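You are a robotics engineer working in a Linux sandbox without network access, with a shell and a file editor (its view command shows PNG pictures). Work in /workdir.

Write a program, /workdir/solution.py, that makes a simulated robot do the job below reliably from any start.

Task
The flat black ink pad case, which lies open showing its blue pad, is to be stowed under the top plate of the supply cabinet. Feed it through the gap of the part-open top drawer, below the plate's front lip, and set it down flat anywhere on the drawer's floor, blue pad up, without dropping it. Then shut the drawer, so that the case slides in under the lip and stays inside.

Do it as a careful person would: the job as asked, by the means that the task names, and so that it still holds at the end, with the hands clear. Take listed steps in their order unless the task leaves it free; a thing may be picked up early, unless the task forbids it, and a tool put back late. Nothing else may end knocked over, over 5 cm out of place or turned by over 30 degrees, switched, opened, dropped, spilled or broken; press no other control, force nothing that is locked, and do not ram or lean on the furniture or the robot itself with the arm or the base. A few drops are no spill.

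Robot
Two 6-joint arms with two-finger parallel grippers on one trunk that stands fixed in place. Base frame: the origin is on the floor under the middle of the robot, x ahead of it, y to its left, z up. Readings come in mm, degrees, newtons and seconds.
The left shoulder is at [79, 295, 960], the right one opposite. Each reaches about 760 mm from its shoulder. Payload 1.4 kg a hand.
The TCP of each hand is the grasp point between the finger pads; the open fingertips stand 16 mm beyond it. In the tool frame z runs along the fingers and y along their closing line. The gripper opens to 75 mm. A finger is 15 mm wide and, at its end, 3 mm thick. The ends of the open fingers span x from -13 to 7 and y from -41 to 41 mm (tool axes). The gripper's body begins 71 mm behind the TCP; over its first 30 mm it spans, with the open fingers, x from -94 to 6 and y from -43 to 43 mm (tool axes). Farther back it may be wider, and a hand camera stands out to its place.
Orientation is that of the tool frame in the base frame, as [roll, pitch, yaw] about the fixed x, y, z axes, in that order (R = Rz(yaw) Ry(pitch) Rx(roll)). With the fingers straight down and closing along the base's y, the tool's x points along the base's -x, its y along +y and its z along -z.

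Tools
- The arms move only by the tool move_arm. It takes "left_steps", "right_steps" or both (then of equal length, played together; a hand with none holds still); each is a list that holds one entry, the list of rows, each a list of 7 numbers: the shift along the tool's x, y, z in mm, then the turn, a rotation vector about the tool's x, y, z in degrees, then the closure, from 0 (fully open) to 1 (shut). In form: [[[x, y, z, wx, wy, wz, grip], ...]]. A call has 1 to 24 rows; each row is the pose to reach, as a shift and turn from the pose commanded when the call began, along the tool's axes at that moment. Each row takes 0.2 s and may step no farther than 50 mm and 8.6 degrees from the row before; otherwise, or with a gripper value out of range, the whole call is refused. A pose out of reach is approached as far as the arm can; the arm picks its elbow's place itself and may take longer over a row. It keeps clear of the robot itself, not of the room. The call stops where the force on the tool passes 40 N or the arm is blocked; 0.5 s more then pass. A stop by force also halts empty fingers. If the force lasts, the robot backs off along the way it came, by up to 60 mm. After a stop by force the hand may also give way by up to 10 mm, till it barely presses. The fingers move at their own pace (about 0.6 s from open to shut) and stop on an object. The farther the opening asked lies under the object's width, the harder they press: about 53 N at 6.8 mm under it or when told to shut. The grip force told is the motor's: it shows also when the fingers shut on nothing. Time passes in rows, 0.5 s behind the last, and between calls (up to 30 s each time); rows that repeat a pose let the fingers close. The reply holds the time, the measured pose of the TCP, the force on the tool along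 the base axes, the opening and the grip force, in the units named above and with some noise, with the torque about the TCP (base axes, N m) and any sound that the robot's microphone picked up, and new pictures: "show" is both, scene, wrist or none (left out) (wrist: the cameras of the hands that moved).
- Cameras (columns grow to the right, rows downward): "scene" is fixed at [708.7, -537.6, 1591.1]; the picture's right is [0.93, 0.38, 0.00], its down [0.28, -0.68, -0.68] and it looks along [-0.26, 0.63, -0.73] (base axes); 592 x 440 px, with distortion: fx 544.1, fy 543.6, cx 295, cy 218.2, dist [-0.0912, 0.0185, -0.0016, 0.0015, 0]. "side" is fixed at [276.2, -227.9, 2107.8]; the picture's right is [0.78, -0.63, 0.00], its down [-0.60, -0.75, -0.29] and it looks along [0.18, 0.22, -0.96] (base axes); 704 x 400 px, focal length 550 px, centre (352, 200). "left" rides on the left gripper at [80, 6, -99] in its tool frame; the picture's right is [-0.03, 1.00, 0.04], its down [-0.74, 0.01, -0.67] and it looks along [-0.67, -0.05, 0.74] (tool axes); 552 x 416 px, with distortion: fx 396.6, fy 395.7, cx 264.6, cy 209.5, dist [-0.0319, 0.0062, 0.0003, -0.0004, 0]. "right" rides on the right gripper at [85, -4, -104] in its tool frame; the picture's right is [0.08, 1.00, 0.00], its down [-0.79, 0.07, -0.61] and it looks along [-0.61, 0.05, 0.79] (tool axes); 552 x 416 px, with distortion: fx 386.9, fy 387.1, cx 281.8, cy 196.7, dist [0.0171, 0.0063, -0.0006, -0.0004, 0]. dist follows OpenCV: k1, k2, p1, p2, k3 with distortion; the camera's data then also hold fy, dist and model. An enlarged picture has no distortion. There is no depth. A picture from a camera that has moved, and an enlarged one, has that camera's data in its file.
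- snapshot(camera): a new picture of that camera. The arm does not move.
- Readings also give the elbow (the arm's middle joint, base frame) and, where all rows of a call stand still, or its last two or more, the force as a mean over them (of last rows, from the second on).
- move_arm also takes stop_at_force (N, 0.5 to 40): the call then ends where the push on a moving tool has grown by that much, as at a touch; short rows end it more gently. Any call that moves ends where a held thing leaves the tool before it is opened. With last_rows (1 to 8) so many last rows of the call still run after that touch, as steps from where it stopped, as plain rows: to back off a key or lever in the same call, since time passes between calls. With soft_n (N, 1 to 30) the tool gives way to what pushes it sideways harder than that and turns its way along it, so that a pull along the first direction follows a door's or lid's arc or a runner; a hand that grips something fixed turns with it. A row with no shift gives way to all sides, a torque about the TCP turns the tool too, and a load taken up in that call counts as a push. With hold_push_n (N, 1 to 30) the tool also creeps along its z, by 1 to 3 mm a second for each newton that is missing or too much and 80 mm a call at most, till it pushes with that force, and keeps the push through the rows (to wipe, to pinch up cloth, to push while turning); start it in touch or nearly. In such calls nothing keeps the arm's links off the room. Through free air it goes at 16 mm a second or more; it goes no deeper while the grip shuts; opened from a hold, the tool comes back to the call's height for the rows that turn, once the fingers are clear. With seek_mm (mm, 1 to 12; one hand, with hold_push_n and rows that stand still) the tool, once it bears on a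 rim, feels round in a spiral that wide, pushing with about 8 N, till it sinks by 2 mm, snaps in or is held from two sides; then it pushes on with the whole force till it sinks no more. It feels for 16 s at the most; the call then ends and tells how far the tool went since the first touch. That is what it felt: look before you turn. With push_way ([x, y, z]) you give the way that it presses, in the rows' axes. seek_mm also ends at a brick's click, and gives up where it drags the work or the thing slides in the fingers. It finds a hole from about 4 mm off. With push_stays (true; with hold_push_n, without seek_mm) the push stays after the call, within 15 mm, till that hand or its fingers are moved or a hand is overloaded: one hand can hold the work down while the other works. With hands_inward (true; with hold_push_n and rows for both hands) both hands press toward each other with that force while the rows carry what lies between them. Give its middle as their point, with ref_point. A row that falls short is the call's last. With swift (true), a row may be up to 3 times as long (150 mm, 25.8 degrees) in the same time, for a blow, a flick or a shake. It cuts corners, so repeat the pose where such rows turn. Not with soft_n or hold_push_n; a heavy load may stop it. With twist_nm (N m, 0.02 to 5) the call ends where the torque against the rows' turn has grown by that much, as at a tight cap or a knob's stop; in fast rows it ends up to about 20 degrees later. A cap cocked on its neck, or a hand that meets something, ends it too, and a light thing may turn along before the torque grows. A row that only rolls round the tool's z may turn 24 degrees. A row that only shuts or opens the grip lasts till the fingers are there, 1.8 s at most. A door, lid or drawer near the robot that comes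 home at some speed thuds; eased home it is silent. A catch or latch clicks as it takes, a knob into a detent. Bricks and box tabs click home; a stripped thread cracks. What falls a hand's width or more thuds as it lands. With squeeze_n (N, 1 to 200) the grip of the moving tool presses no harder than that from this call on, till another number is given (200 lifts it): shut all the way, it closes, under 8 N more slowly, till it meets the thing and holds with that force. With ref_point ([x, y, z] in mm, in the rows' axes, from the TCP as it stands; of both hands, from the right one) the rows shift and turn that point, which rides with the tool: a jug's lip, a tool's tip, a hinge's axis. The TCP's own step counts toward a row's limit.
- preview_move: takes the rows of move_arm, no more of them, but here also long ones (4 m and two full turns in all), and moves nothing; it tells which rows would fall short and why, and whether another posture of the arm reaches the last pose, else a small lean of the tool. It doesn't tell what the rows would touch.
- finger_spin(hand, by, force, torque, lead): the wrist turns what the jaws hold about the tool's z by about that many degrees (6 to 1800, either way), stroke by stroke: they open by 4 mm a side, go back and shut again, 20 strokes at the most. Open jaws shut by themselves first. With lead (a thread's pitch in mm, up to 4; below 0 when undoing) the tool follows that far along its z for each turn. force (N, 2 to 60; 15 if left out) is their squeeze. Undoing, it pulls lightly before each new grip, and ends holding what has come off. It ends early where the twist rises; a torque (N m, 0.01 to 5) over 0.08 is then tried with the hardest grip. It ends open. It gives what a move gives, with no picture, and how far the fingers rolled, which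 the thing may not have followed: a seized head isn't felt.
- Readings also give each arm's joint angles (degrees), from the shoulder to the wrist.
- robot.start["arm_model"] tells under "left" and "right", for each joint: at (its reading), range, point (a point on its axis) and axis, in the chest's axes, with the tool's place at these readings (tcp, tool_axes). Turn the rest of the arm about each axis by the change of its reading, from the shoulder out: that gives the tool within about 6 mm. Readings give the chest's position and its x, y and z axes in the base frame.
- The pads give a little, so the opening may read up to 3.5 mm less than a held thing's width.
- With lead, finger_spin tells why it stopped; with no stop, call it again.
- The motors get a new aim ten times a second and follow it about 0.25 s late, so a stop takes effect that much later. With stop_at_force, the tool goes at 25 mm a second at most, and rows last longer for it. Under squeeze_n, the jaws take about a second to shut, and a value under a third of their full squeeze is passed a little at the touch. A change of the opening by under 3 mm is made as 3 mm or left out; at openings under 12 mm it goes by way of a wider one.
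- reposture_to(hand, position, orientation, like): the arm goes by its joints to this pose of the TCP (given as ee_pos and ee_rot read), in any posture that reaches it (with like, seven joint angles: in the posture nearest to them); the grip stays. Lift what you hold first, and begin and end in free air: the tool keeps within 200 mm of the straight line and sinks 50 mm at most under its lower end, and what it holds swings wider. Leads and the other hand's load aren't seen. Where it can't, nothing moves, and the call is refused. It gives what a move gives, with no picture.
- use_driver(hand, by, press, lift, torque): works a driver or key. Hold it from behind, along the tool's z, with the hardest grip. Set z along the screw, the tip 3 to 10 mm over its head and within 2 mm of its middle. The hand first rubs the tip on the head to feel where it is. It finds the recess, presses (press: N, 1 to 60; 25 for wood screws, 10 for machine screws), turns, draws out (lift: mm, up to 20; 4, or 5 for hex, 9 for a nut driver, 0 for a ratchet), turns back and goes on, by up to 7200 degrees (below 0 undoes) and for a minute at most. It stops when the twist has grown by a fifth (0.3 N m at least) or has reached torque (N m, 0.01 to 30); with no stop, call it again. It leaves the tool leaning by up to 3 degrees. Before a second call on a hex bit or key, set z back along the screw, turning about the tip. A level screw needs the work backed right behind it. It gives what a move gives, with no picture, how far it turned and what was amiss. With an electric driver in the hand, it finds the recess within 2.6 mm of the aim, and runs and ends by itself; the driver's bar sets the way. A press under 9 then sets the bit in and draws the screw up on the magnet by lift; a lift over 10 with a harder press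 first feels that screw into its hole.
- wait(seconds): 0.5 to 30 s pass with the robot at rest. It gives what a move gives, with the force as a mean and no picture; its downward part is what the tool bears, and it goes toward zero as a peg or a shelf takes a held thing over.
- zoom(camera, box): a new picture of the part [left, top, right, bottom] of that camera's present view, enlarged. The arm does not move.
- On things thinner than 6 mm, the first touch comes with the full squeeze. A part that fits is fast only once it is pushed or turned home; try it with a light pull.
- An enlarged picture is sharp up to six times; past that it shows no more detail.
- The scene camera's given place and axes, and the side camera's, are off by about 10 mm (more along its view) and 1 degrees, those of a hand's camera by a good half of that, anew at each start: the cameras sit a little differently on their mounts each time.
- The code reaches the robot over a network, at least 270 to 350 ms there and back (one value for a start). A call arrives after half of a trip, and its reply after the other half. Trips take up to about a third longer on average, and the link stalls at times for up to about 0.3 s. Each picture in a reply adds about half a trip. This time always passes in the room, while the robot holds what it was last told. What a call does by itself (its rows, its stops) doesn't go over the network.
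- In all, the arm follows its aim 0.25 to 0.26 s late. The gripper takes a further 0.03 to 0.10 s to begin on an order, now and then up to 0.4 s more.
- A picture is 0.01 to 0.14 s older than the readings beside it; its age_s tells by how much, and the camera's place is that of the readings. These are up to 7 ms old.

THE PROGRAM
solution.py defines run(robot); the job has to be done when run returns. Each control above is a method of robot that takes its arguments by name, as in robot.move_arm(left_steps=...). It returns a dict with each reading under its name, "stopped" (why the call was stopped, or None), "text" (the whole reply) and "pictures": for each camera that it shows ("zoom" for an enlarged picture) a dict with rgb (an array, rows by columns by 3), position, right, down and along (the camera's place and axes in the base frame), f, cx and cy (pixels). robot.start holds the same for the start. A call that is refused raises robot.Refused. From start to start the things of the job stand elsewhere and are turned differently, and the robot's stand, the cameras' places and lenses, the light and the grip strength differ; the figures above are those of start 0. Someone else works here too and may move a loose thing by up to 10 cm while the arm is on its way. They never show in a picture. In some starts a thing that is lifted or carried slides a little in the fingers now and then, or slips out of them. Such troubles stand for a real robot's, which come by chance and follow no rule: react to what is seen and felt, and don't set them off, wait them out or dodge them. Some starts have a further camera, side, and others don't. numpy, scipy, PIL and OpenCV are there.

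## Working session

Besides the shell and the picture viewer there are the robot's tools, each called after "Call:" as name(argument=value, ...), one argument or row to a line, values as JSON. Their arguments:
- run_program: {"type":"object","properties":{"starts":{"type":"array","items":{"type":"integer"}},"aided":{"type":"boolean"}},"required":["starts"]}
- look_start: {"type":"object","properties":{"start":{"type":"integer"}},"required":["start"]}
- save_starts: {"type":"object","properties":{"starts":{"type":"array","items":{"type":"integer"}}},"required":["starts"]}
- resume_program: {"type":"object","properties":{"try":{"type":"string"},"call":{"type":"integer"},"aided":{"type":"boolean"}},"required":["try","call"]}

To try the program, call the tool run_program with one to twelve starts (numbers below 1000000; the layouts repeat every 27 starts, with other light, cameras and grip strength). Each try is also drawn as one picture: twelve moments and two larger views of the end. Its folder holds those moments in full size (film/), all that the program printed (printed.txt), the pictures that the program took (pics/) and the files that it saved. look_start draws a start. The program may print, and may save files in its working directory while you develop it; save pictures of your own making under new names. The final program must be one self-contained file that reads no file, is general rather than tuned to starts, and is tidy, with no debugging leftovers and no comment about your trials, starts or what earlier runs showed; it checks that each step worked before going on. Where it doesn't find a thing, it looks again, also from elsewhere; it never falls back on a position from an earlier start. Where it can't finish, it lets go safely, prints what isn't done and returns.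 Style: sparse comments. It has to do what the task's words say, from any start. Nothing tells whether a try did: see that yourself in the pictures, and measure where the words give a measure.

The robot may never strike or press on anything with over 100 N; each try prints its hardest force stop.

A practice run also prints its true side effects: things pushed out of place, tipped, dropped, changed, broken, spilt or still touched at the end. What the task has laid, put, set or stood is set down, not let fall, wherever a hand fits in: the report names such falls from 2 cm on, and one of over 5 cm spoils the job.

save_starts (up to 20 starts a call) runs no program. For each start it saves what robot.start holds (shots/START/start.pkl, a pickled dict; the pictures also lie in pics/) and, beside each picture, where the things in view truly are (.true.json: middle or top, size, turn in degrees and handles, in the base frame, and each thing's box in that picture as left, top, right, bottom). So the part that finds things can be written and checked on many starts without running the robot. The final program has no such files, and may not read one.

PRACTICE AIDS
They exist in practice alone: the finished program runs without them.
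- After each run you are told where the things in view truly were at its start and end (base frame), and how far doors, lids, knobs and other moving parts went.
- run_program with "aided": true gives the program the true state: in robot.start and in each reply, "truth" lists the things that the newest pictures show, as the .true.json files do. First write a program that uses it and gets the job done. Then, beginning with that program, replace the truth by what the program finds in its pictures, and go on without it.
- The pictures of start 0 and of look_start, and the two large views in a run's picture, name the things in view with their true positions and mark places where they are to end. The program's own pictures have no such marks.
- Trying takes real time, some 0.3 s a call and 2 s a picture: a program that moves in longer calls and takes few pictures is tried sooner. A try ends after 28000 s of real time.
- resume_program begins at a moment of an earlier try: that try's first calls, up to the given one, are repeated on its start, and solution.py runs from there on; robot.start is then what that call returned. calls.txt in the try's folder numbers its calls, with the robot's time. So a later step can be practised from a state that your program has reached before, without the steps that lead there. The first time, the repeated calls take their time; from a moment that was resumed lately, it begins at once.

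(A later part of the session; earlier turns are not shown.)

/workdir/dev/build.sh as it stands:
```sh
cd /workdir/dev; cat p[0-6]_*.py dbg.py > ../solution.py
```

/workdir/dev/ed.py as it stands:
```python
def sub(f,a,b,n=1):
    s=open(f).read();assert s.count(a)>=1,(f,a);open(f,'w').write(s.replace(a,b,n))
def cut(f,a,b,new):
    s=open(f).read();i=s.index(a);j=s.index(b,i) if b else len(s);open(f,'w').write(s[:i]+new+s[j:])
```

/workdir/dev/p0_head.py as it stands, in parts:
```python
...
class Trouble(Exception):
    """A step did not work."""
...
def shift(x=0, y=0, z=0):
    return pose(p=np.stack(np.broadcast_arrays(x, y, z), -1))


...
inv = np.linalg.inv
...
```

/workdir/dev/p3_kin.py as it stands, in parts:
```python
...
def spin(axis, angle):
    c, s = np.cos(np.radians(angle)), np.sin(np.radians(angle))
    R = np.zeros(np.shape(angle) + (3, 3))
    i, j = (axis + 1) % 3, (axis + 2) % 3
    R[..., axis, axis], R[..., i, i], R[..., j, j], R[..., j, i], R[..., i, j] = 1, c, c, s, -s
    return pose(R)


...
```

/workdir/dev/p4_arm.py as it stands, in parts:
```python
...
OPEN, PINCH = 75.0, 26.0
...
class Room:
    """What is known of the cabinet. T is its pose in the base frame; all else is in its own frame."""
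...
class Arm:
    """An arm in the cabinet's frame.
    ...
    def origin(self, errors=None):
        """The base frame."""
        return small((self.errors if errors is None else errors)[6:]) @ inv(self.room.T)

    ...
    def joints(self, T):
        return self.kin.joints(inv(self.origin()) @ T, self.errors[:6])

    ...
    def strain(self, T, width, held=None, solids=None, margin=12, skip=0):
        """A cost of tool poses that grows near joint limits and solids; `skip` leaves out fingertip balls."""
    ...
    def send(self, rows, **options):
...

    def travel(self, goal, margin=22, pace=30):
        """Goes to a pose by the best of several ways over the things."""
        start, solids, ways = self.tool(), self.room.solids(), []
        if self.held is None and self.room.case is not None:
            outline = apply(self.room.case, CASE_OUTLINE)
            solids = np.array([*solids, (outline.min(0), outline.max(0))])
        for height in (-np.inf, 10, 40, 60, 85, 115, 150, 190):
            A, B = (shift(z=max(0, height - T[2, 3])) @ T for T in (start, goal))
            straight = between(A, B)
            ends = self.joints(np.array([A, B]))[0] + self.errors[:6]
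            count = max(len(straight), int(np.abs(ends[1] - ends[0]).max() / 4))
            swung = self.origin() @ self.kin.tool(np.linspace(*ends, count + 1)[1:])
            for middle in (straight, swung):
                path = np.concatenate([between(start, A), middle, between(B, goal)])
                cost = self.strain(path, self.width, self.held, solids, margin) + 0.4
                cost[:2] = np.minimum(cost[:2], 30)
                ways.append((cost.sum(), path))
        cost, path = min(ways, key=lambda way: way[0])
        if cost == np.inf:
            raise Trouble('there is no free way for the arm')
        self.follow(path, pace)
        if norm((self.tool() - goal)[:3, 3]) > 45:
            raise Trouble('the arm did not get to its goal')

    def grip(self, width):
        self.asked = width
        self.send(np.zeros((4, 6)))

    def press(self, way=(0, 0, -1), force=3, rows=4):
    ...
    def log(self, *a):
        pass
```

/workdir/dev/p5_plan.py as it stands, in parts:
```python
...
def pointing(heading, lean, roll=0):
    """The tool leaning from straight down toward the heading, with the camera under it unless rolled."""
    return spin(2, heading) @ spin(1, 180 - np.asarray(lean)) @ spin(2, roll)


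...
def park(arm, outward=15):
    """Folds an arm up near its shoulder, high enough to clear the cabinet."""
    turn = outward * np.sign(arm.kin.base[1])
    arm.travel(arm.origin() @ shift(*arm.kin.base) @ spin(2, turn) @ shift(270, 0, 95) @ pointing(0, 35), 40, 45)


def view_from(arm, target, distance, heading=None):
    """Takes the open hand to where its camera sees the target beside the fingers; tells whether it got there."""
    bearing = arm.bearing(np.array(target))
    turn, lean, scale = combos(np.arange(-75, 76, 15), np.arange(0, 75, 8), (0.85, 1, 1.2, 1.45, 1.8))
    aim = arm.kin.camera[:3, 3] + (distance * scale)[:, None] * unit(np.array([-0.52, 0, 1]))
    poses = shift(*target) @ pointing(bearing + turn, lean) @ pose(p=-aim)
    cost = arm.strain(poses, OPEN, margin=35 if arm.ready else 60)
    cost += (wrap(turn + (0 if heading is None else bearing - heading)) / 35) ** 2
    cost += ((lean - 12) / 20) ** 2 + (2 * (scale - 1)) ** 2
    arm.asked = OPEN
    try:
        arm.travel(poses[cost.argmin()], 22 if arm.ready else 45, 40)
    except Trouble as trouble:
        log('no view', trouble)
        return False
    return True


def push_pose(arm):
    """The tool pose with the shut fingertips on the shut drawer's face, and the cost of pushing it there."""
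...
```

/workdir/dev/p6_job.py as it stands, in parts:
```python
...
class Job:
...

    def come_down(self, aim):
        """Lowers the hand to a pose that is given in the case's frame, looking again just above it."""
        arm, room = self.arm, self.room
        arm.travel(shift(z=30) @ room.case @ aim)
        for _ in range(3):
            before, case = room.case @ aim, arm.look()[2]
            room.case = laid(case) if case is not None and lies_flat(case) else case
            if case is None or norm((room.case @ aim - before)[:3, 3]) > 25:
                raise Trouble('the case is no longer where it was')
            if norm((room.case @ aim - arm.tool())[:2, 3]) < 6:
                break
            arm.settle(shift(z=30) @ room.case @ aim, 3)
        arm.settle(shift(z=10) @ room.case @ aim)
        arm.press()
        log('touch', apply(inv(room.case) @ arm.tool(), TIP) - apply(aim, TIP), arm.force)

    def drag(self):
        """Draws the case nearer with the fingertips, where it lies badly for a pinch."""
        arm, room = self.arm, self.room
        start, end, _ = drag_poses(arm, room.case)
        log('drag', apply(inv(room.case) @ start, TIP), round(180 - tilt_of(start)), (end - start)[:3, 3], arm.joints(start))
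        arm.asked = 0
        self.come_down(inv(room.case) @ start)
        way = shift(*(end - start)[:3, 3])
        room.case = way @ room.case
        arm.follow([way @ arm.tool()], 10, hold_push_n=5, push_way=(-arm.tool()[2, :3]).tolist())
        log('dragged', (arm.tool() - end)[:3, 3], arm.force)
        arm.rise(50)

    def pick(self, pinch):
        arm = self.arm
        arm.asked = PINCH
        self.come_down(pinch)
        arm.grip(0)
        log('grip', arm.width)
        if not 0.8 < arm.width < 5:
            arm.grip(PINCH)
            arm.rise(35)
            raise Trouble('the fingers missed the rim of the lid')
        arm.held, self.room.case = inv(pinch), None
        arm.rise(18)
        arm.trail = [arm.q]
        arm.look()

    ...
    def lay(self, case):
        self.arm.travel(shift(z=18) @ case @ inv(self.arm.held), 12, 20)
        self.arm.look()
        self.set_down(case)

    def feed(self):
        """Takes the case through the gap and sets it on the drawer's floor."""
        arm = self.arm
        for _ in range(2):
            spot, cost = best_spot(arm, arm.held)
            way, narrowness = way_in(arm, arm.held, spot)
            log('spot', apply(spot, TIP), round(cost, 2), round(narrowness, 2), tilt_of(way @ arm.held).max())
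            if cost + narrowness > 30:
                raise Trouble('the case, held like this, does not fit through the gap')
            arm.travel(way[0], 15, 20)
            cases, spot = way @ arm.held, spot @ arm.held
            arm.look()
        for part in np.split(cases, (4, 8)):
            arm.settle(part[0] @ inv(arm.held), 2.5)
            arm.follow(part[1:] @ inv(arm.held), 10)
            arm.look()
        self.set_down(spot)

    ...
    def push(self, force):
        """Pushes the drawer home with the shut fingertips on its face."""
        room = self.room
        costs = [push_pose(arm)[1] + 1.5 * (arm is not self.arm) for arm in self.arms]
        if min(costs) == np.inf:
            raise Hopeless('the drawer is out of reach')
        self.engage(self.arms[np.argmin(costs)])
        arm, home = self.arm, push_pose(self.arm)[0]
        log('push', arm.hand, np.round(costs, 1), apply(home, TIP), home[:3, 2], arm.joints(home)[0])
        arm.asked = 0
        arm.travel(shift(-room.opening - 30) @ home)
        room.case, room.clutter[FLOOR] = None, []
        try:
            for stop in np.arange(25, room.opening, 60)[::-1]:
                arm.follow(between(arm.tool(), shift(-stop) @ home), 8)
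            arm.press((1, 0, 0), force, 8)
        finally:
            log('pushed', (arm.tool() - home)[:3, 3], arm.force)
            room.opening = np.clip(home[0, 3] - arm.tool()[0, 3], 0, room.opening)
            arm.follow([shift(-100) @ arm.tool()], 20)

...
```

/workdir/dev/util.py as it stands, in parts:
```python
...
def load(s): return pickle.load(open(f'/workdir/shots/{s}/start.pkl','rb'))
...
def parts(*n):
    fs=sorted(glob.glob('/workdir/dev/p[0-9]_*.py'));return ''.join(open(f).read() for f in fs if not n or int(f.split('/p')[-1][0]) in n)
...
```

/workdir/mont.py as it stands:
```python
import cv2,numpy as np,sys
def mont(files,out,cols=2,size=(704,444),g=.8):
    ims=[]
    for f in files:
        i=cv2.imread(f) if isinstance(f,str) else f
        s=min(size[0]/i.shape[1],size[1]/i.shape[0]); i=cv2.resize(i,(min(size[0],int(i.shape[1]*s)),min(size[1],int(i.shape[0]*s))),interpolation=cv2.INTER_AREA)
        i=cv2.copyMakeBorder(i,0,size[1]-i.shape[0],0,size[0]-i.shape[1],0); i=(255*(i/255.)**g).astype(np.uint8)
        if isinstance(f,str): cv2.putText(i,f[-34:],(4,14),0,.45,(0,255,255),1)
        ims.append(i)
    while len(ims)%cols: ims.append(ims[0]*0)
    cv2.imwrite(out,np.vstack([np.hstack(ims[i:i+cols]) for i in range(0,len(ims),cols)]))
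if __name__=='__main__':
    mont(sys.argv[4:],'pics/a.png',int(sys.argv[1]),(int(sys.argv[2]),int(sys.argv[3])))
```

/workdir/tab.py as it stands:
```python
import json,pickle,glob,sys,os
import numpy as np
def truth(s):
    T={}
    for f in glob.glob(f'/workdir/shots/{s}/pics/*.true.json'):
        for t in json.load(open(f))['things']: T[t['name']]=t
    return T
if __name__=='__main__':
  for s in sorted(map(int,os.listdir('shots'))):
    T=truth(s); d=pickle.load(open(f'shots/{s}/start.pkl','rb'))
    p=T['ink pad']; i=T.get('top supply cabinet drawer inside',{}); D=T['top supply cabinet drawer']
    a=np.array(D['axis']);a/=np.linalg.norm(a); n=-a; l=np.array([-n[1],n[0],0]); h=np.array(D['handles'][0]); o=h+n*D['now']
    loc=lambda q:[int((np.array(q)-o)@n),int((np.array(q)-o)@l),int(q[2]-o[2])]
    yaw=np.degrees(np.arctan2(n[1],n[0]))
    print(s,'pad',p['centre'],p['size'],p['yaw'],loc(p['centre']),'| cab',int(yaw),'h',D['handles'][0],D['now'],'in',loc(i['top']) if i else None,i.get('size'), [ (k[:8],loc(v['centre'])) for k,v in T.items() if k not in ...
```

View /workdir/pics/a.png

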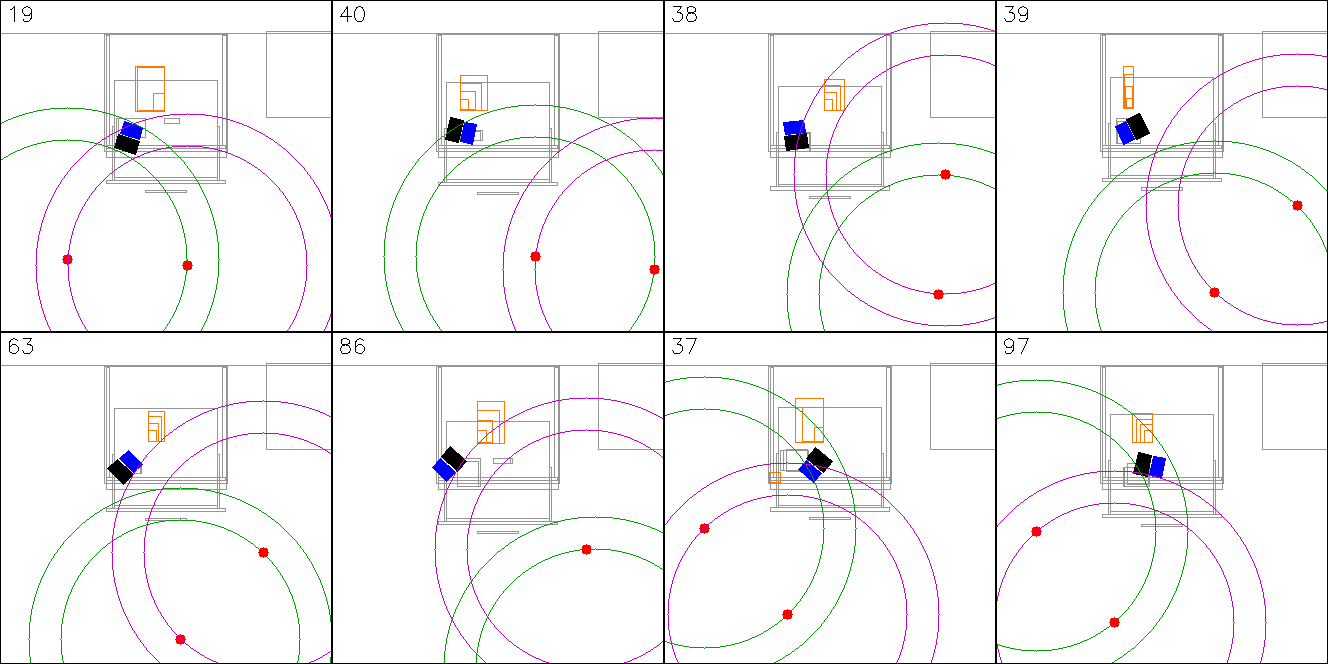

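Call:
run_program(
  starts=[5,18,21,54],
)

```text
start 5: the program ran to its end; ended at 119 s after 54 calls; force stops 0; side effects: none; picture: runs/019_start5/film.png
truly, at the start (base frame, mm): ink pad middle [476.0, 168.0, 902.0], turned -93.0 degrees; top supply cabinet drawer inside top [632.0, -20.0, 756.0], turned -49.0 degrees; top supply cabinet drawer middle [582.0, -63.0, 775.0], slid to 194.8 (shut 0.0, open 475.0); roll of clear tape middle [510.0, 92.0, 768.0], turned 81.0 degrees
truly, at the end (base frame, mm): ink pad middle [688.0, 48.0, 764.0], turned -147.0 degrees; top supply cabinet drawer middle [730.0, 64.0, 775.0], slid to 0.0 (shut 0.0, open 475.0)
truly, parts that move: top supply cabinet drawer slides from 0 (shut) to 475 (open) mm: 194.8 at the start, 0 to 194.8 on the way, 0 at the end; second supply cabinet drawer slides from 0 (shut) to 475 (open) mm: 0 at the start, 0 to 0 on the way, 0 at the end; third supply cabinet drawer slides from 0 (shut) to 475 (open) mm: 0 at the start, 0 to 0 on the way, 0 at the end

start 18: the program ran to its end; ended at 86 s after 36 calls; force stops 0; side effects: none; picture: runs/019_start18/film.png
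truly, at the start (base frame, mm): ink pad middle [672.0, 190.0, 909.0], turned -74.0 degrees; top supply cabinet drawer inside top [683.0, 165.0, 764.0], turned -42.0 degrees; top supply cabinet drawer middle [639.0, 116.0, 782.0], slid to 185.0 (shut 0.0, open 475.0); roll of clear tape middle [601.0, 295.0, 775.0], turned 71.0 degrees
truly, at the end (base frame, mm): ink pad middle [672.0, 190.0, 909.0], turned -74.0 degrees; top supply cabinet drawer middle [639.0, 116.0, 782.0], slid to 185.0 (shut 0.0, open 475.0)
truly, parts that move: top supply cabinet drawer slides from 0 (shut) to 475 (open) mm: 185 at the start, 185 to 185 on the way, 185 at the end; second supply cabinet drawer slides from 0 (shut) to 475 (open) mm: 0 at the start, 0 to 0 on the way, 0 at the end; notebook cover turns from 0 (shut) to 185 (open) degrees: -0 at the start, -0 to -0 on the way, -0 at the end
Trying again: there is no free way for the arm
Trying again: there is no free way for the arm
Trying again: there is no free way for the arm
Trying again: there is no free way for the arm
Trying again: there is no free way for the arm
Trying again: there is no free way for the arm
Trying again: there is no free way for the arm
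Trying again: there is no free way for the arm
Trying again: there is no free way for the arm
Trying again: there is no free way for the arm
Trying again: there is no free way for the arm
Trying again: there is no free way for the arm
Trying again: there is no free way for the arm
Trying again: there is no free way for the arm
The case is not stowed and the drawer is not shut: the case does not lie flat in the drawer.

start 21: the program ran to its end; ended at 85 s after 36 calls; force stops 0; side effects: none; picture: runs/019_start21/film.png
truly, at the start (base frame, mm): ink pad middle [795.0, -443.0, 911.0], turned 33.0 degrees; top supply cabinet drawer middle [574.0, -369.0, 784.0], slid to 211.6 (shut 0.0, open 475.0); notebook cover middle [404.0, -465.0, 629.0], turned to -0.0 degrees (shut 0.0, open 185.0); sample notebook middle [403.0, -463.0, 625.0], turned -80.0 degrees; rubber stamp middle [579.0, -608.0, 942.0], turned -90.0 degrees
truly, at the end (base frame, mm): ink pad middle [795.0, -443.0, 911.0], turned 33.0 degrees; top supply cabinet drawer middle [574.0, -369.0, 784.0], slid to 211.6 (shut 0.0, open 475.0); rubber stamp middle [579.0, -608.0, 942.0], turned -90.0 degrees
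truly, parts that move: top supply cabinet drawer slides from 0 (shut) to 475 (open) mm: 211.6 at the start, 211.6 to 211.6 on the way, 211.6 at the end; notebook cover turns from 0 (shut) to 185 (open) degrees: -0 at the start, -0 to -0 on the way, -0 at the end; second supply cabinet drawer slides from 0 (shut) to 475 (open) mm: 0 at the start, 0 to 0 on the way, 0 at the end
Trying again: there is no free way for the arm
Trying again: there is no free way for the arm
Trying again: there is no free way for the arm
Trying again: there is no free way for the arm
Trying again: there is no free way for the arm
Trying again: there is no free way for the arm
Trying again: there is no free way for the arm
Trying again: there is no free way for the arm
Trying again: there is no free way for the arm
Trying again: there is no free way for the arm
Trying again: there is no free way for the arm
Trying again: there is no free way for the arm
Trying again: there is no free way for the arm
Trying again: there is no free way for the arm
The case is not stowed and the drawer is not shut: the case does not lie flat in the drawer.

start 54: the program ran to its end; ended at 84 s after 36 calls; force stops 0; side effects: none; picture: runs/019_start54/film.png
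truly, at the start (base frame, mm): ink pad middle [677.0, -392.0, 899.0], turned -86.0 degrees; top supply cabinet drawer inside top [596.0, -420.0, 754.0], turned 180.0 degrees; top supply cabinet drawer middle [596.0, -353.0, 772.0], slid to 185.0 (shut 0.0, open 475.0); rubber stamp middle [555.0, -565.0, 930.0], turned -90.0 degrees; pen middle [551.0, -474.0, 759.0], turned 2.0 degrees; notebook cover middle [423.0, -447.0, 617.0], turned to -0.0 degrees (shut 0.0, open 185.0)
truly, at the end (base frame, mm): ink pad middle [677.0, -392.0, 899.0], turned -86.0 degrees; top supply cabinet drawer inside top [596.0, -420.0, 754.0], turned 180.0 degrees; top supply cabinet drawer middle [596.0, -353.0, 772.0], slid to 185.0 (shut 0.0, open 475.0); rubber stamp middle [555.0, -565.0, 930.0], turned -90.0 degrees; pen middle [551.0, -474.0, 759.0], turned 2.0 degrees
truly, parts that move: top supply cabinet drawer slides from 0 (shut) to 475 (open) mm: 185 at the start, 185 to 185 on the way, 185 at the end; notebook cover turns from 0 (shut) to 185 (open) degrees: -0 at the start, -0 to -0 on the way, -0 at the end; second supply cabinet drawer slides from 0 (shut) to 475 (open) mm: 0 at the start, 0 to 0 on the way, 0 at the end
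Trying again: there is no free way for the arm
Trying again: there is no free way for the arm
Trying again: there is no free way for the arm
Trying again: there is no free way for the arm
Trying again: there is no free way for the arm
Trying again: there is no free way for the arm
Trying again: there is no free way for the arm
Trying again: there is no free way for the arm
Trying again: there is no free way for the arm
Trying again: there is no free way for the arm
Trying again: there is no free way for the arm
Trying again: there is no free way for the arm
Trying again: there is no free way for the arm
Trying again: there is no free way for the arm
The case is not stowed and the drawer is not shut: the case does not lie flat in the drawer.
```

```bash
cd /workdir/dev && python3 - <<'E'
from ed import *
f='p4_arm.py'
sub(f,'''    def travel(self, goal, margin=22, pace=30):
        """Goes to a pose by the best of several ways over the things."""
''','''    def travel(self, goal, width=0, margin=22, pace=30):
        """Goes to a pose by the best of several ways over the things; the fingers narrow before and widen after."""
        self.grip(min(width, self.asked))
''')
sub(f,"""            raise Trouble('the arm did not get to its goal')
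""","""            raise Trouble('the arm did not get to its goal')
        self.grip(width)
""")
sub(f,"""        self.asked = width
        self.send(np.zeros((4, 6)))
""","""        if width != self.asked:
            self.asked = width
            self.send(np.zeros((3, 6)))
""")
f='p5_plan.py'
sub(f,"    arm.travel(arm.origin() @ shift(*arm.kin.base) @ spin(2, turn) @ shift(270, 0, 95) @ pointing(0, 35), 40, 45)","""    rest = shift(*arm.kin.base) @ spin(2, turn) @ shift(270, 0, 95) @ pointing(0, 35)
    arm.travel(arm.origin() @ rest, arm.asked, 40, 45)""")
sub(f,"    arm.asked = OPEN\n","")
sub(f,"poses[cost.argmin()], 22 if","poses[cost.argmin()], OPEN, 22 if")
f='p6_job.py'
sub(f,"def come_down(self, aim):","def come_down(self, aim, width):")
sub(f,"arm.travel(shift(z=30) @ room.case @ aim)","arm.travel(shift(z=30) @ room.case @ aim, width)")
sub(f,"        arm.asked = 0\n        self.come_down(inv(room.case) @ start)","        self.come_down(inv(room.case) @ start, 0)")
sub(f,"        arm.asked = PINCH\n        self.come_down(pinch)","        self.come_down(pinch, PINCH)")
sub(f,"inv(self.arm.held), 12, 20)","inv(self.arm.held), 0, 12, 20)")
sub(f,"arm.travel(way[0], 15, 20)","arm.travel(way[0], 0, 15, 20)")
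sub(f,"        arm.asked = 0\n        arm.travel(shift(-room","        arm.travel(shift(-room")
E
sh build.sh; cat > ../sl.sh <<'E'
#!/bin/sh
# short log
r=$1; shift
for s in "$@"; do echo "== $s"; grep -v -e '^look' -e '^   ' -e '^s[ci][ed][ne]' /workdir/runs/${r}_start$s/log.txt | tr -s ' ' | cut -c1-200; done
E
chmod +x ../sl.sh; ../sl.sh 019 5
```

```text
== 5
seen [ 93.3 243. -0.1] -134.09 tilt 0.25
plan left 1.8 [54. 24. 2.] 36 False
touch [2.9 6.1 4.4] [0.9 0.1 4.3]
grip 1.9
spot [ -84.6 0. -131.7] 0.14 0.55 30.0
spot [ -84.7 0. -131.3] 0.13 0.59 30.0
down [ -25.3 15.3 -137.7] 1.14 [-2. 8.5 2.9]
seen [ -23.3 14.8 -138. ] 172.05 tilt 0.94
push right [inf 1.8] [ 8.7 -72. -73.6] [ 1. 0. -0.2] [ 8.1 52.1 106.2 -51.6 -33.3 -10. ]
pushed [ 5.3 -3.5 2.8] [-18. 4.8 7. ]
opening 3.24
end time 118.8 calls 54
```

Call:
run_program(
  starts=[18,21,54],
)

```text
start 18: the program ran to its end; ended at 182 s after 89 calls; force stops 0; side effects: none; picture: runs/020_start18/film.png
truly, at the start (base frame, mm): ink pad middle [672.0, 190.0, 909.0], turned -74.0 degrees; top supply cabinet drawer inside top [683.0, 165.0, 764.0], turned -42.0 degrees; top supply cabinet drawer middle [639.0, 116.0, 782.0], slid to 185.0 (shut 0.0, open 475.0); roll of clear tape middle [601.0, 295.0, 775.0], turned 71.0 degrees
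truly, at the end (base frame, mm): ink pad middle [706.0, 249.0, 772.0], turned -131.0 degrees; top supply cabinet drawer middle [763.0, 253.0, 782.0], slid to -0.0 (shut 0.0, open 475.0)
truly, parts that move: top supply cabinet drawer slides from 0 (shut) to 475 (open) mm: 185 at the start, -0 to 185 on the way, -0 at the end; second supply cabinet drawer slides from 0 (shut) to 475 (open) mm: 0 at the start, 0 to 0 on the way, 0 at the end; notebook cover turns from 0 (shut) to 185 (open) degrees: -0 at the start, -0 to -0 on the way, -0 at the end; third supply cabinet drawer slides from 0 (shut) to 475 (open) mm: 0 at the start, 0 to 0 on the way, 0 at the end

start 21: the program ran to its end; ended at 131 s after 64 calls; force stops 0; side effects: none; picture: runs/020_start21/film.png
truly, at the start (base frame, mm): ink pad middle [795.0, -443.0, 911.0], turned 33.0 degrees; top supply cabinet drawer middle [574.0, -369.0, 784.0], slid to 211.6 (shut 0.0, open 475.0); notebook cover middle [404.0, -465.0, 629.0], turned to -0.0 degrees (shut 0.0, open 185.0); sample notebook middle [403.0, -463.0, 625.0], turned -80.0 degrees; rubber stamp middle [579.0, -608.0, 942.0], turned -90.0 degrees
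truly, at the end (base frame, mm): ink pad middle [584.0, -341.0, 773.0], turned 1.0 degrees; top supply cabinet drawer middle [574.0, -369.0, 784.0], slid to 211.6 (shut 0.0, open 475.0); rubber stamp middle [579.0, -608.0, 942.0], turned -90.0 degrees
truly, parts that move: top supply cabinet drawer slides from 0 (shut) to 475 (open) mm: 211.6 at the start, 211.6 to 211.6 on the way, 211.6 at the end; notebook cover turns from 0 (shut) to 185 (open) degrees: -0 at the start, -0 to -0 on the way, -0 at the end; second supply cabinet drawer slides from 0 (shut) to 475 (open) mm: 0 at the start, 0 to 0 on the way, 0 at the end; third supply cabinet drawer slides from 0 (shut) to 475 (open) mm: 0 at the start, 0 to 0 on the way, 0 at the end
Trying again: there is no free way for the arm
Trying again: there is no free way for the arm
Trying again: there is no free way for the arm
Trying again: there is no free way for the arm
The case is in the drawer, but the drawer is not shut: the drawer does not go home.

start 54: the program ran to its end; ended at 121 s after 60 calls; force stops 0; side effects: none; picture: runs/020_start54/film.png
truly, at the start (base frame, mm): ink pad middle [677.0, -392.0, 899.0], turned -86.0 degrees; top supply cabinet drawer inside top [596.0, -420.0, 754.0], turned 180.0 degrees; top supply cabinet drawer middle [596.0, -353.0, 772.0], slid to 185.0 (shut 0.0, open 475.0); rubber stamp middle [555.0, -565.0, 930.0], turned -90.0 degrees; pen middle [551.0, -474.0, 759.0], turned 2.0 degrees; notebook cover middle [423.0, -447.0, 617.0], turned to -0.0 degrees (shut 0.0, open 185.0)
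truly, at the end (base frame, mm): ink pad middle [574.0, -305.0, 762.0], turned -91.0 degrees; top supply cabinet drawer inside top [596.0, -420.0, 754.0], turned 180.0 degrees; top supply cabinet drawer middle [596.0, -353.0, 772.0], slid to 185.0 (shut 0.0, open 475.0); rubber stamp middle [555.0, -565.0, 930.0], turned -90.0 degrees; pen middle [551.0, -474.0, 759.0], turned 2.0 degrees
truly, parts that move: top supply cabinet drawer slides from 0 (shut) to 475 (open) mm: 185 at the start, 185 to 185 on the way, 185 at the end; notebook cover turns from 0 (shut) to 185 (open) degrees: -0 at the start, -0 to -0 on the way, -0 at the end; second supply cabinet drawer slides from 0 (shut) to 475 (open) mm: 0 at the start, 0 to 0 on the way, 0 at the end; third supply cabinet drawer slides from 0 (shut) to 475 (open) mm: 0 at the start, 0 to 0 on the way, 0 at the end
Trying again: there is no free way for the arm
Trying again: there is no free way for the arm
Trying again: there is no free way for the arm
Trying again: there is no free way for the arm
The case is in the drawer, but the drawer is not shut: the drawer does not go home.
```

```bash
cd /workdir && ./sl.sh 020 18 21 54; cd dev; cat > restore.py <<'E'
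from util import *
log=print
exec(parts(0,1,2,3,4,5))
class Rb: pass
def restore(run,n=-1):
    rb=Rb();rb.start=pickle.load(open(f'../runs/{run}/start.pkl','rb'))
    st=pickle.load(open(sorted(glob.glob(f'../runs/{run}/look*.pkl'))[n],'rb'))
    room=Room(st['T'],st['opening']);room.clutter=st['clutter'];room.case=st['case'];arm=Arm(rb,st['hand'],room)
    arm.q,arm.errors,arm.cover,arm.held,arm.calibration=st['q'],st['errors'],st['cover'],st['held'],st['cal'];arm.kin.camera=st['camera'];arm.width=st['reply'][st['hand']+'_width']
    arm.send=lambda *a,**k:st['reply']
    return arm,room,st
E
python3 - <<'E'
from restore import *
arm,room,st=restore('020_start54');home,c=push_pose(arm);goal=shift(-room.opening-30)@home
for z in(0,30,60,90,120,150):print(z,arm.joints(shift(z=z)@goal),arm.strain((shift(z=z)@goal)[None],0))
E
```

```text
== 18
seen [109.2 24.3 0.1] -121.53 tilt 0.69
plan left 50.2 [-54. 24. 2.] 41 True
drags [np.float64(6.983182804603492), np.float64(33.98092427781002)]
drag [-31.3 17. 4.2] 40 [-50.1 116.5 0. ] (array([ -4.4, 50. , 57.3, 33.2, -6.2, -74.7]), np.float64(20.711081017425283))
touch [1.4 5.6 2.6] [-0.4 -1. 2.9]
dragged [ 22.3 -24.4 -1.2] [ 3.5 -5.4 5. ]
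seen [ 78.9 104.7 0.2] -100.71 tilt 0.5
plan left 3.4 [-54. 24. 2.] 29 True
touch [0.8 1.9 5.8] [ 2.4 -4.8 4. ]
grip 1.9
down [ 96.5 239.1 4.6] 0.85 [ 0.1 -0.2 2.2]
seen [ 88.7 250.5 -3.5] -101.62 tilt 2.65
plan left 0.8 [54. 24. 2.] 36 False
touch [5. 5.1 4.2] [ 1.5 -1.9 4. ]
grip 1.9
spot [ -70.6 -0. -132. ] 0.06 0.34 10.0
spot [ -70.6 0. -131.7] 0.05 0.34 10.0
down [ -14.3 18.8 -136.1] 1.74 [-0.6 2. 3.7]
seen [ -14.5 39.3 -138.5] -179.1 tilt 0.68
push left [0.5 1.7] [ 9.9 68.5 -62.8] [ 0.9 -0.5 -0.2] [-32.9 44.7 115.8 -53. -51.3 13.6]
pushed [ 3.9 10.6 -0.5] [-11.2 1.6 -1.2]
opening 0.39
end time 182.2 calls 89
== 21
seen [ 82. 221.6 0.3] 122.79 tilt 0.69
drags [np.float64(inf), np.float64(4.192529932778645)]
drag [-31. 53. 4.5] 48 [ 10.5 -164.3 0. ] (array([-10.7, 54.6, 55.7, 17.7, 11.8, 98.8]), np.float64(19.216215801796707))
touch [ 5.6 -7.5 0.9] [ 0.2 -1.1 2.6]
dragged [ 7.1 35.9 -4.4] [0.2 6.1 4.5]
seen [77.6 86.7 -0.1] 135.99 tilt 0.92
plan right 2.6 [-28. 70.5 2. ] 36 False
touch [ 0.4 -3.6 2.6] [3.3 7.1 4.1]
grip 2.1
spot [ -91.4 -25. -131.5] 0.04 0.34 15.0
spot [ -91.5 -25. -131.1] 0.04 0.34 15.0
down [ -20.6 9.6 -135.8] 1.58 [ 0.4 -3.6 4.1]
seen [ -25.3 10.6 -138.3] 90.14 tilt 0.92
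push right [inf 1.] [ 9.4 -145.7 -110.4] [ 0.8 0.5 -0.4] [ 13.9 31.1 137. -28.4 63.6 19.9]
push right [inf 1.] [ 9.4 -145.7 -110.4] [ 0.8 0.5 -0.4] [ 13.9 31.1 137. -28.4 63.6 19.9]
push right [inf 1.] [ 9.4 -145.7 -110.4] [ 0.8 0.5 -0.4] [ 13.9 31.1 137. -28.4 63.6 19.9]
push right [inf 1.] [ 9.4 -145.7 -110.4] [ 0.8 0.5 -0.4] [ 13.9 31.1 137. -28.4 63.6 19.9]
end time 130.4 calls 64
== 54
seen [71.3 80.4 1.6] 4.88 tilt 0.55
drags [np.float64(inf), np.float64(2.1279318296151284)]
drag [-30.2 20.2 4.3] 40 [ 36.2 -143.3 0. ] (array([ -2.3, 52.7, 58.5, 30.5, -3.9, -98.6]), np.float64(19.441252898481423))
touch [1. 4.7 2. ] [0.3 0.8 2.8]
dragged [ 3.1 37.4 0.8] [-0.7 4.7 5.7]
seen [109.4 -39.4 0.9] 9.05 tilt 0.76
plan right 0.5 [-54. 24. 2.] 29 False
touch [1. 3.8 4.3] [0.3 2.8 4.8]
grip 1.9
spot [ -70.9 0. -133.2] 0.04 0.34 10.0
spot [ -70.9 0. -133. ] 0.04 0.34 10.0
down [ -17. -22.5 -134.1] 1.16 [ 0.5 -2.9 4.5]
seen [ -18.3 -21.6 -138.3] -0.74 tilt 1.17
push right [2.3 1.5] [ 9.6 -189.4 -136.4] [ 0.7 0.4 -0.5] [ 20.8 41.5 121.8 3.4 59.4 11.5]
push right [2.3 1.5] [ 9.6 -189.4 -136.4] [ 0.7 0.4 -0.5] [ 20.8 41.5 121.8 3.4 59.4 11.5]
push right [2.3 1.5] [ 9.6 -189.4 -136.4] [ 0.7 0.4 -0.5] [ 20.8 41.5 121.8 3.4 59.4 11.5]
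push right [2.3 1.5] [ 9.6 -189.4 -136.4] [ 0.7 0.4 -0.5] [ 20.8 41.5 121.8 3.4 59.4 11.5]
end time 121.0 calls 60
0 (array([46.9, 69.6, 61.7, 73. , 57.7, 57. ]), np.float64(15.017277429780677)) [0.]
30 (array([46.9, 65.8, 62. , 76.5, 57.7, 57.1]), np.float64(11.490464673244233)) [0.1]
60 (array([46.9, 62.6, 61.2, 80.6, 57.7, 57.1]), np.float64(7.435403729221932)) [0.5]
90 (array([46.9, 59.9, 59.3, 85.1, 57.7, 57.1]), np.float64(2.8602459463827046)) [2.1]
120 (array([47. , 57.8, 56.2, 90.3, 57.7, 57.1]), np.float64(-2.2643306408776454)) [inf]
150 (array([47. , 56.6, 51.7, 96. , 57.7, 57.1]), np.float64(-8.033866143526055)) [inf]
```

```bash
cd /workdir && tail -42 runs/020_start18/log.txt | tr -s ' '; python3 mont.py 4 345 260 runs/020_start18/look{07,08,09,11,12,13,14,15}.jpg
```

```text
down [ 96.5 239.1 4.6] 0.85 [ 0.1 -0.2 2.2]
look 8 call 46
 case 1.54 0.95 [202, 110, 27, 202]
 cabinet [125 0] [192 0] [ 13.7 -12.5 10.1 -1.8 -0.5 1.7 0. ] 16.2 
seen [ 88.7 250.5 -3.5] -101.62 tilt 2.65
plan left 0.8 [54. 24. 2.] 36 False
look 9 call 49
 case 0.81 0.98 [137, 39, 139]
 cabinet [11 0] [26 0] [-2.1 -0.3 -0.7 0.1 0.3 -0.3 0. ] 0.7 
touch [5. 5.1 4.2] [ 1.5 -1.9 4. ]
grip 1.9
look 10 call 56
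 held [77] [103] [ 0.6 -1.9 -3.5 -1.2 -0.4 -0.4]
 cabinet [12 0] [18 0] [-1.1 -0.2 -0.8 0.1 0.2 -0.2 0. ] 0.3 
spot [ -70.6 -0. -132. ] 0.06 0.34 10.0
look 11 call 58
 held [93] [103] [-0.1 0.4 -0.3 0. -0.3 0.1]
 cabinet [2 0] [2 0] [-1.8 3.2 -5. 0.7 0.3 0.1 0. ] 0.6 
spot [ -70.6 0. -131.7] 0.05 0.34 10.0
look 12 call 60
 held [89] [103] [-0. 0.4 -0.1 0.1 -0.1 0.1]
 cabinet [1 0] [18 0] [ 0. -0.1 0.1 -0. -0. -0. 0. ] 0.0 
look 13 call 62
 held [91] [103] [ 0.1 -0.2 0. 0. -0.1 -0.1]
 cabinet [23 38] [25 38] [-5.8 6.1 -3.2 0.6 0.8 0.8 1.4] 2.7 
look 14 call 67
 held [89] [105] [ 0.2 0.7 -0.1 0.1 -0.3 -0.2]
 cabinet [61 76] [77 76] [-0.5 1.9 -0.7 0.5 -0.6 0.3 1.1] 2.7 
look 15 call 70
 held [92] [104] [-0.1 -0.7 0.1 0.1 0.2 0.1]
 cabinet [8 9] [8 9] [-0.1 0. -0.2 0. 0. -0. -0. ] 0.0 
down [ -14.3 18.8 -136.1] 1.74 [-0.6 2. 3.7]
look 16 call 79
 case 1.46 1.0 [-26, -9, 177, 133, 57, 178]
 cabinet [112 112] [112 113] [ 3.3 -9.6 -2.3 0.2 -0.4 -0.1 -0.7] 0.9 RESET
seen [ -14.5 39.3 -138.5] -179.1 tilt 0.68
push left [0.5 1.7] [ 9.9 68.5 -62.8] [ 0.9 -0.5 -0.2] [-32.9 44.7 115.8 -53. -51.3 13.6]
pushed [ 3.9 10.6 -0.5] [-11.2 1.6 -1.2]
look 17 call 88
 cabinet [100 96] [149 96] [-1.9 -7.3 -2.3 -0.6 0.7 -1.4 0.4] 1.1 
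opening 0.39
end time 182.2 calls 89
```

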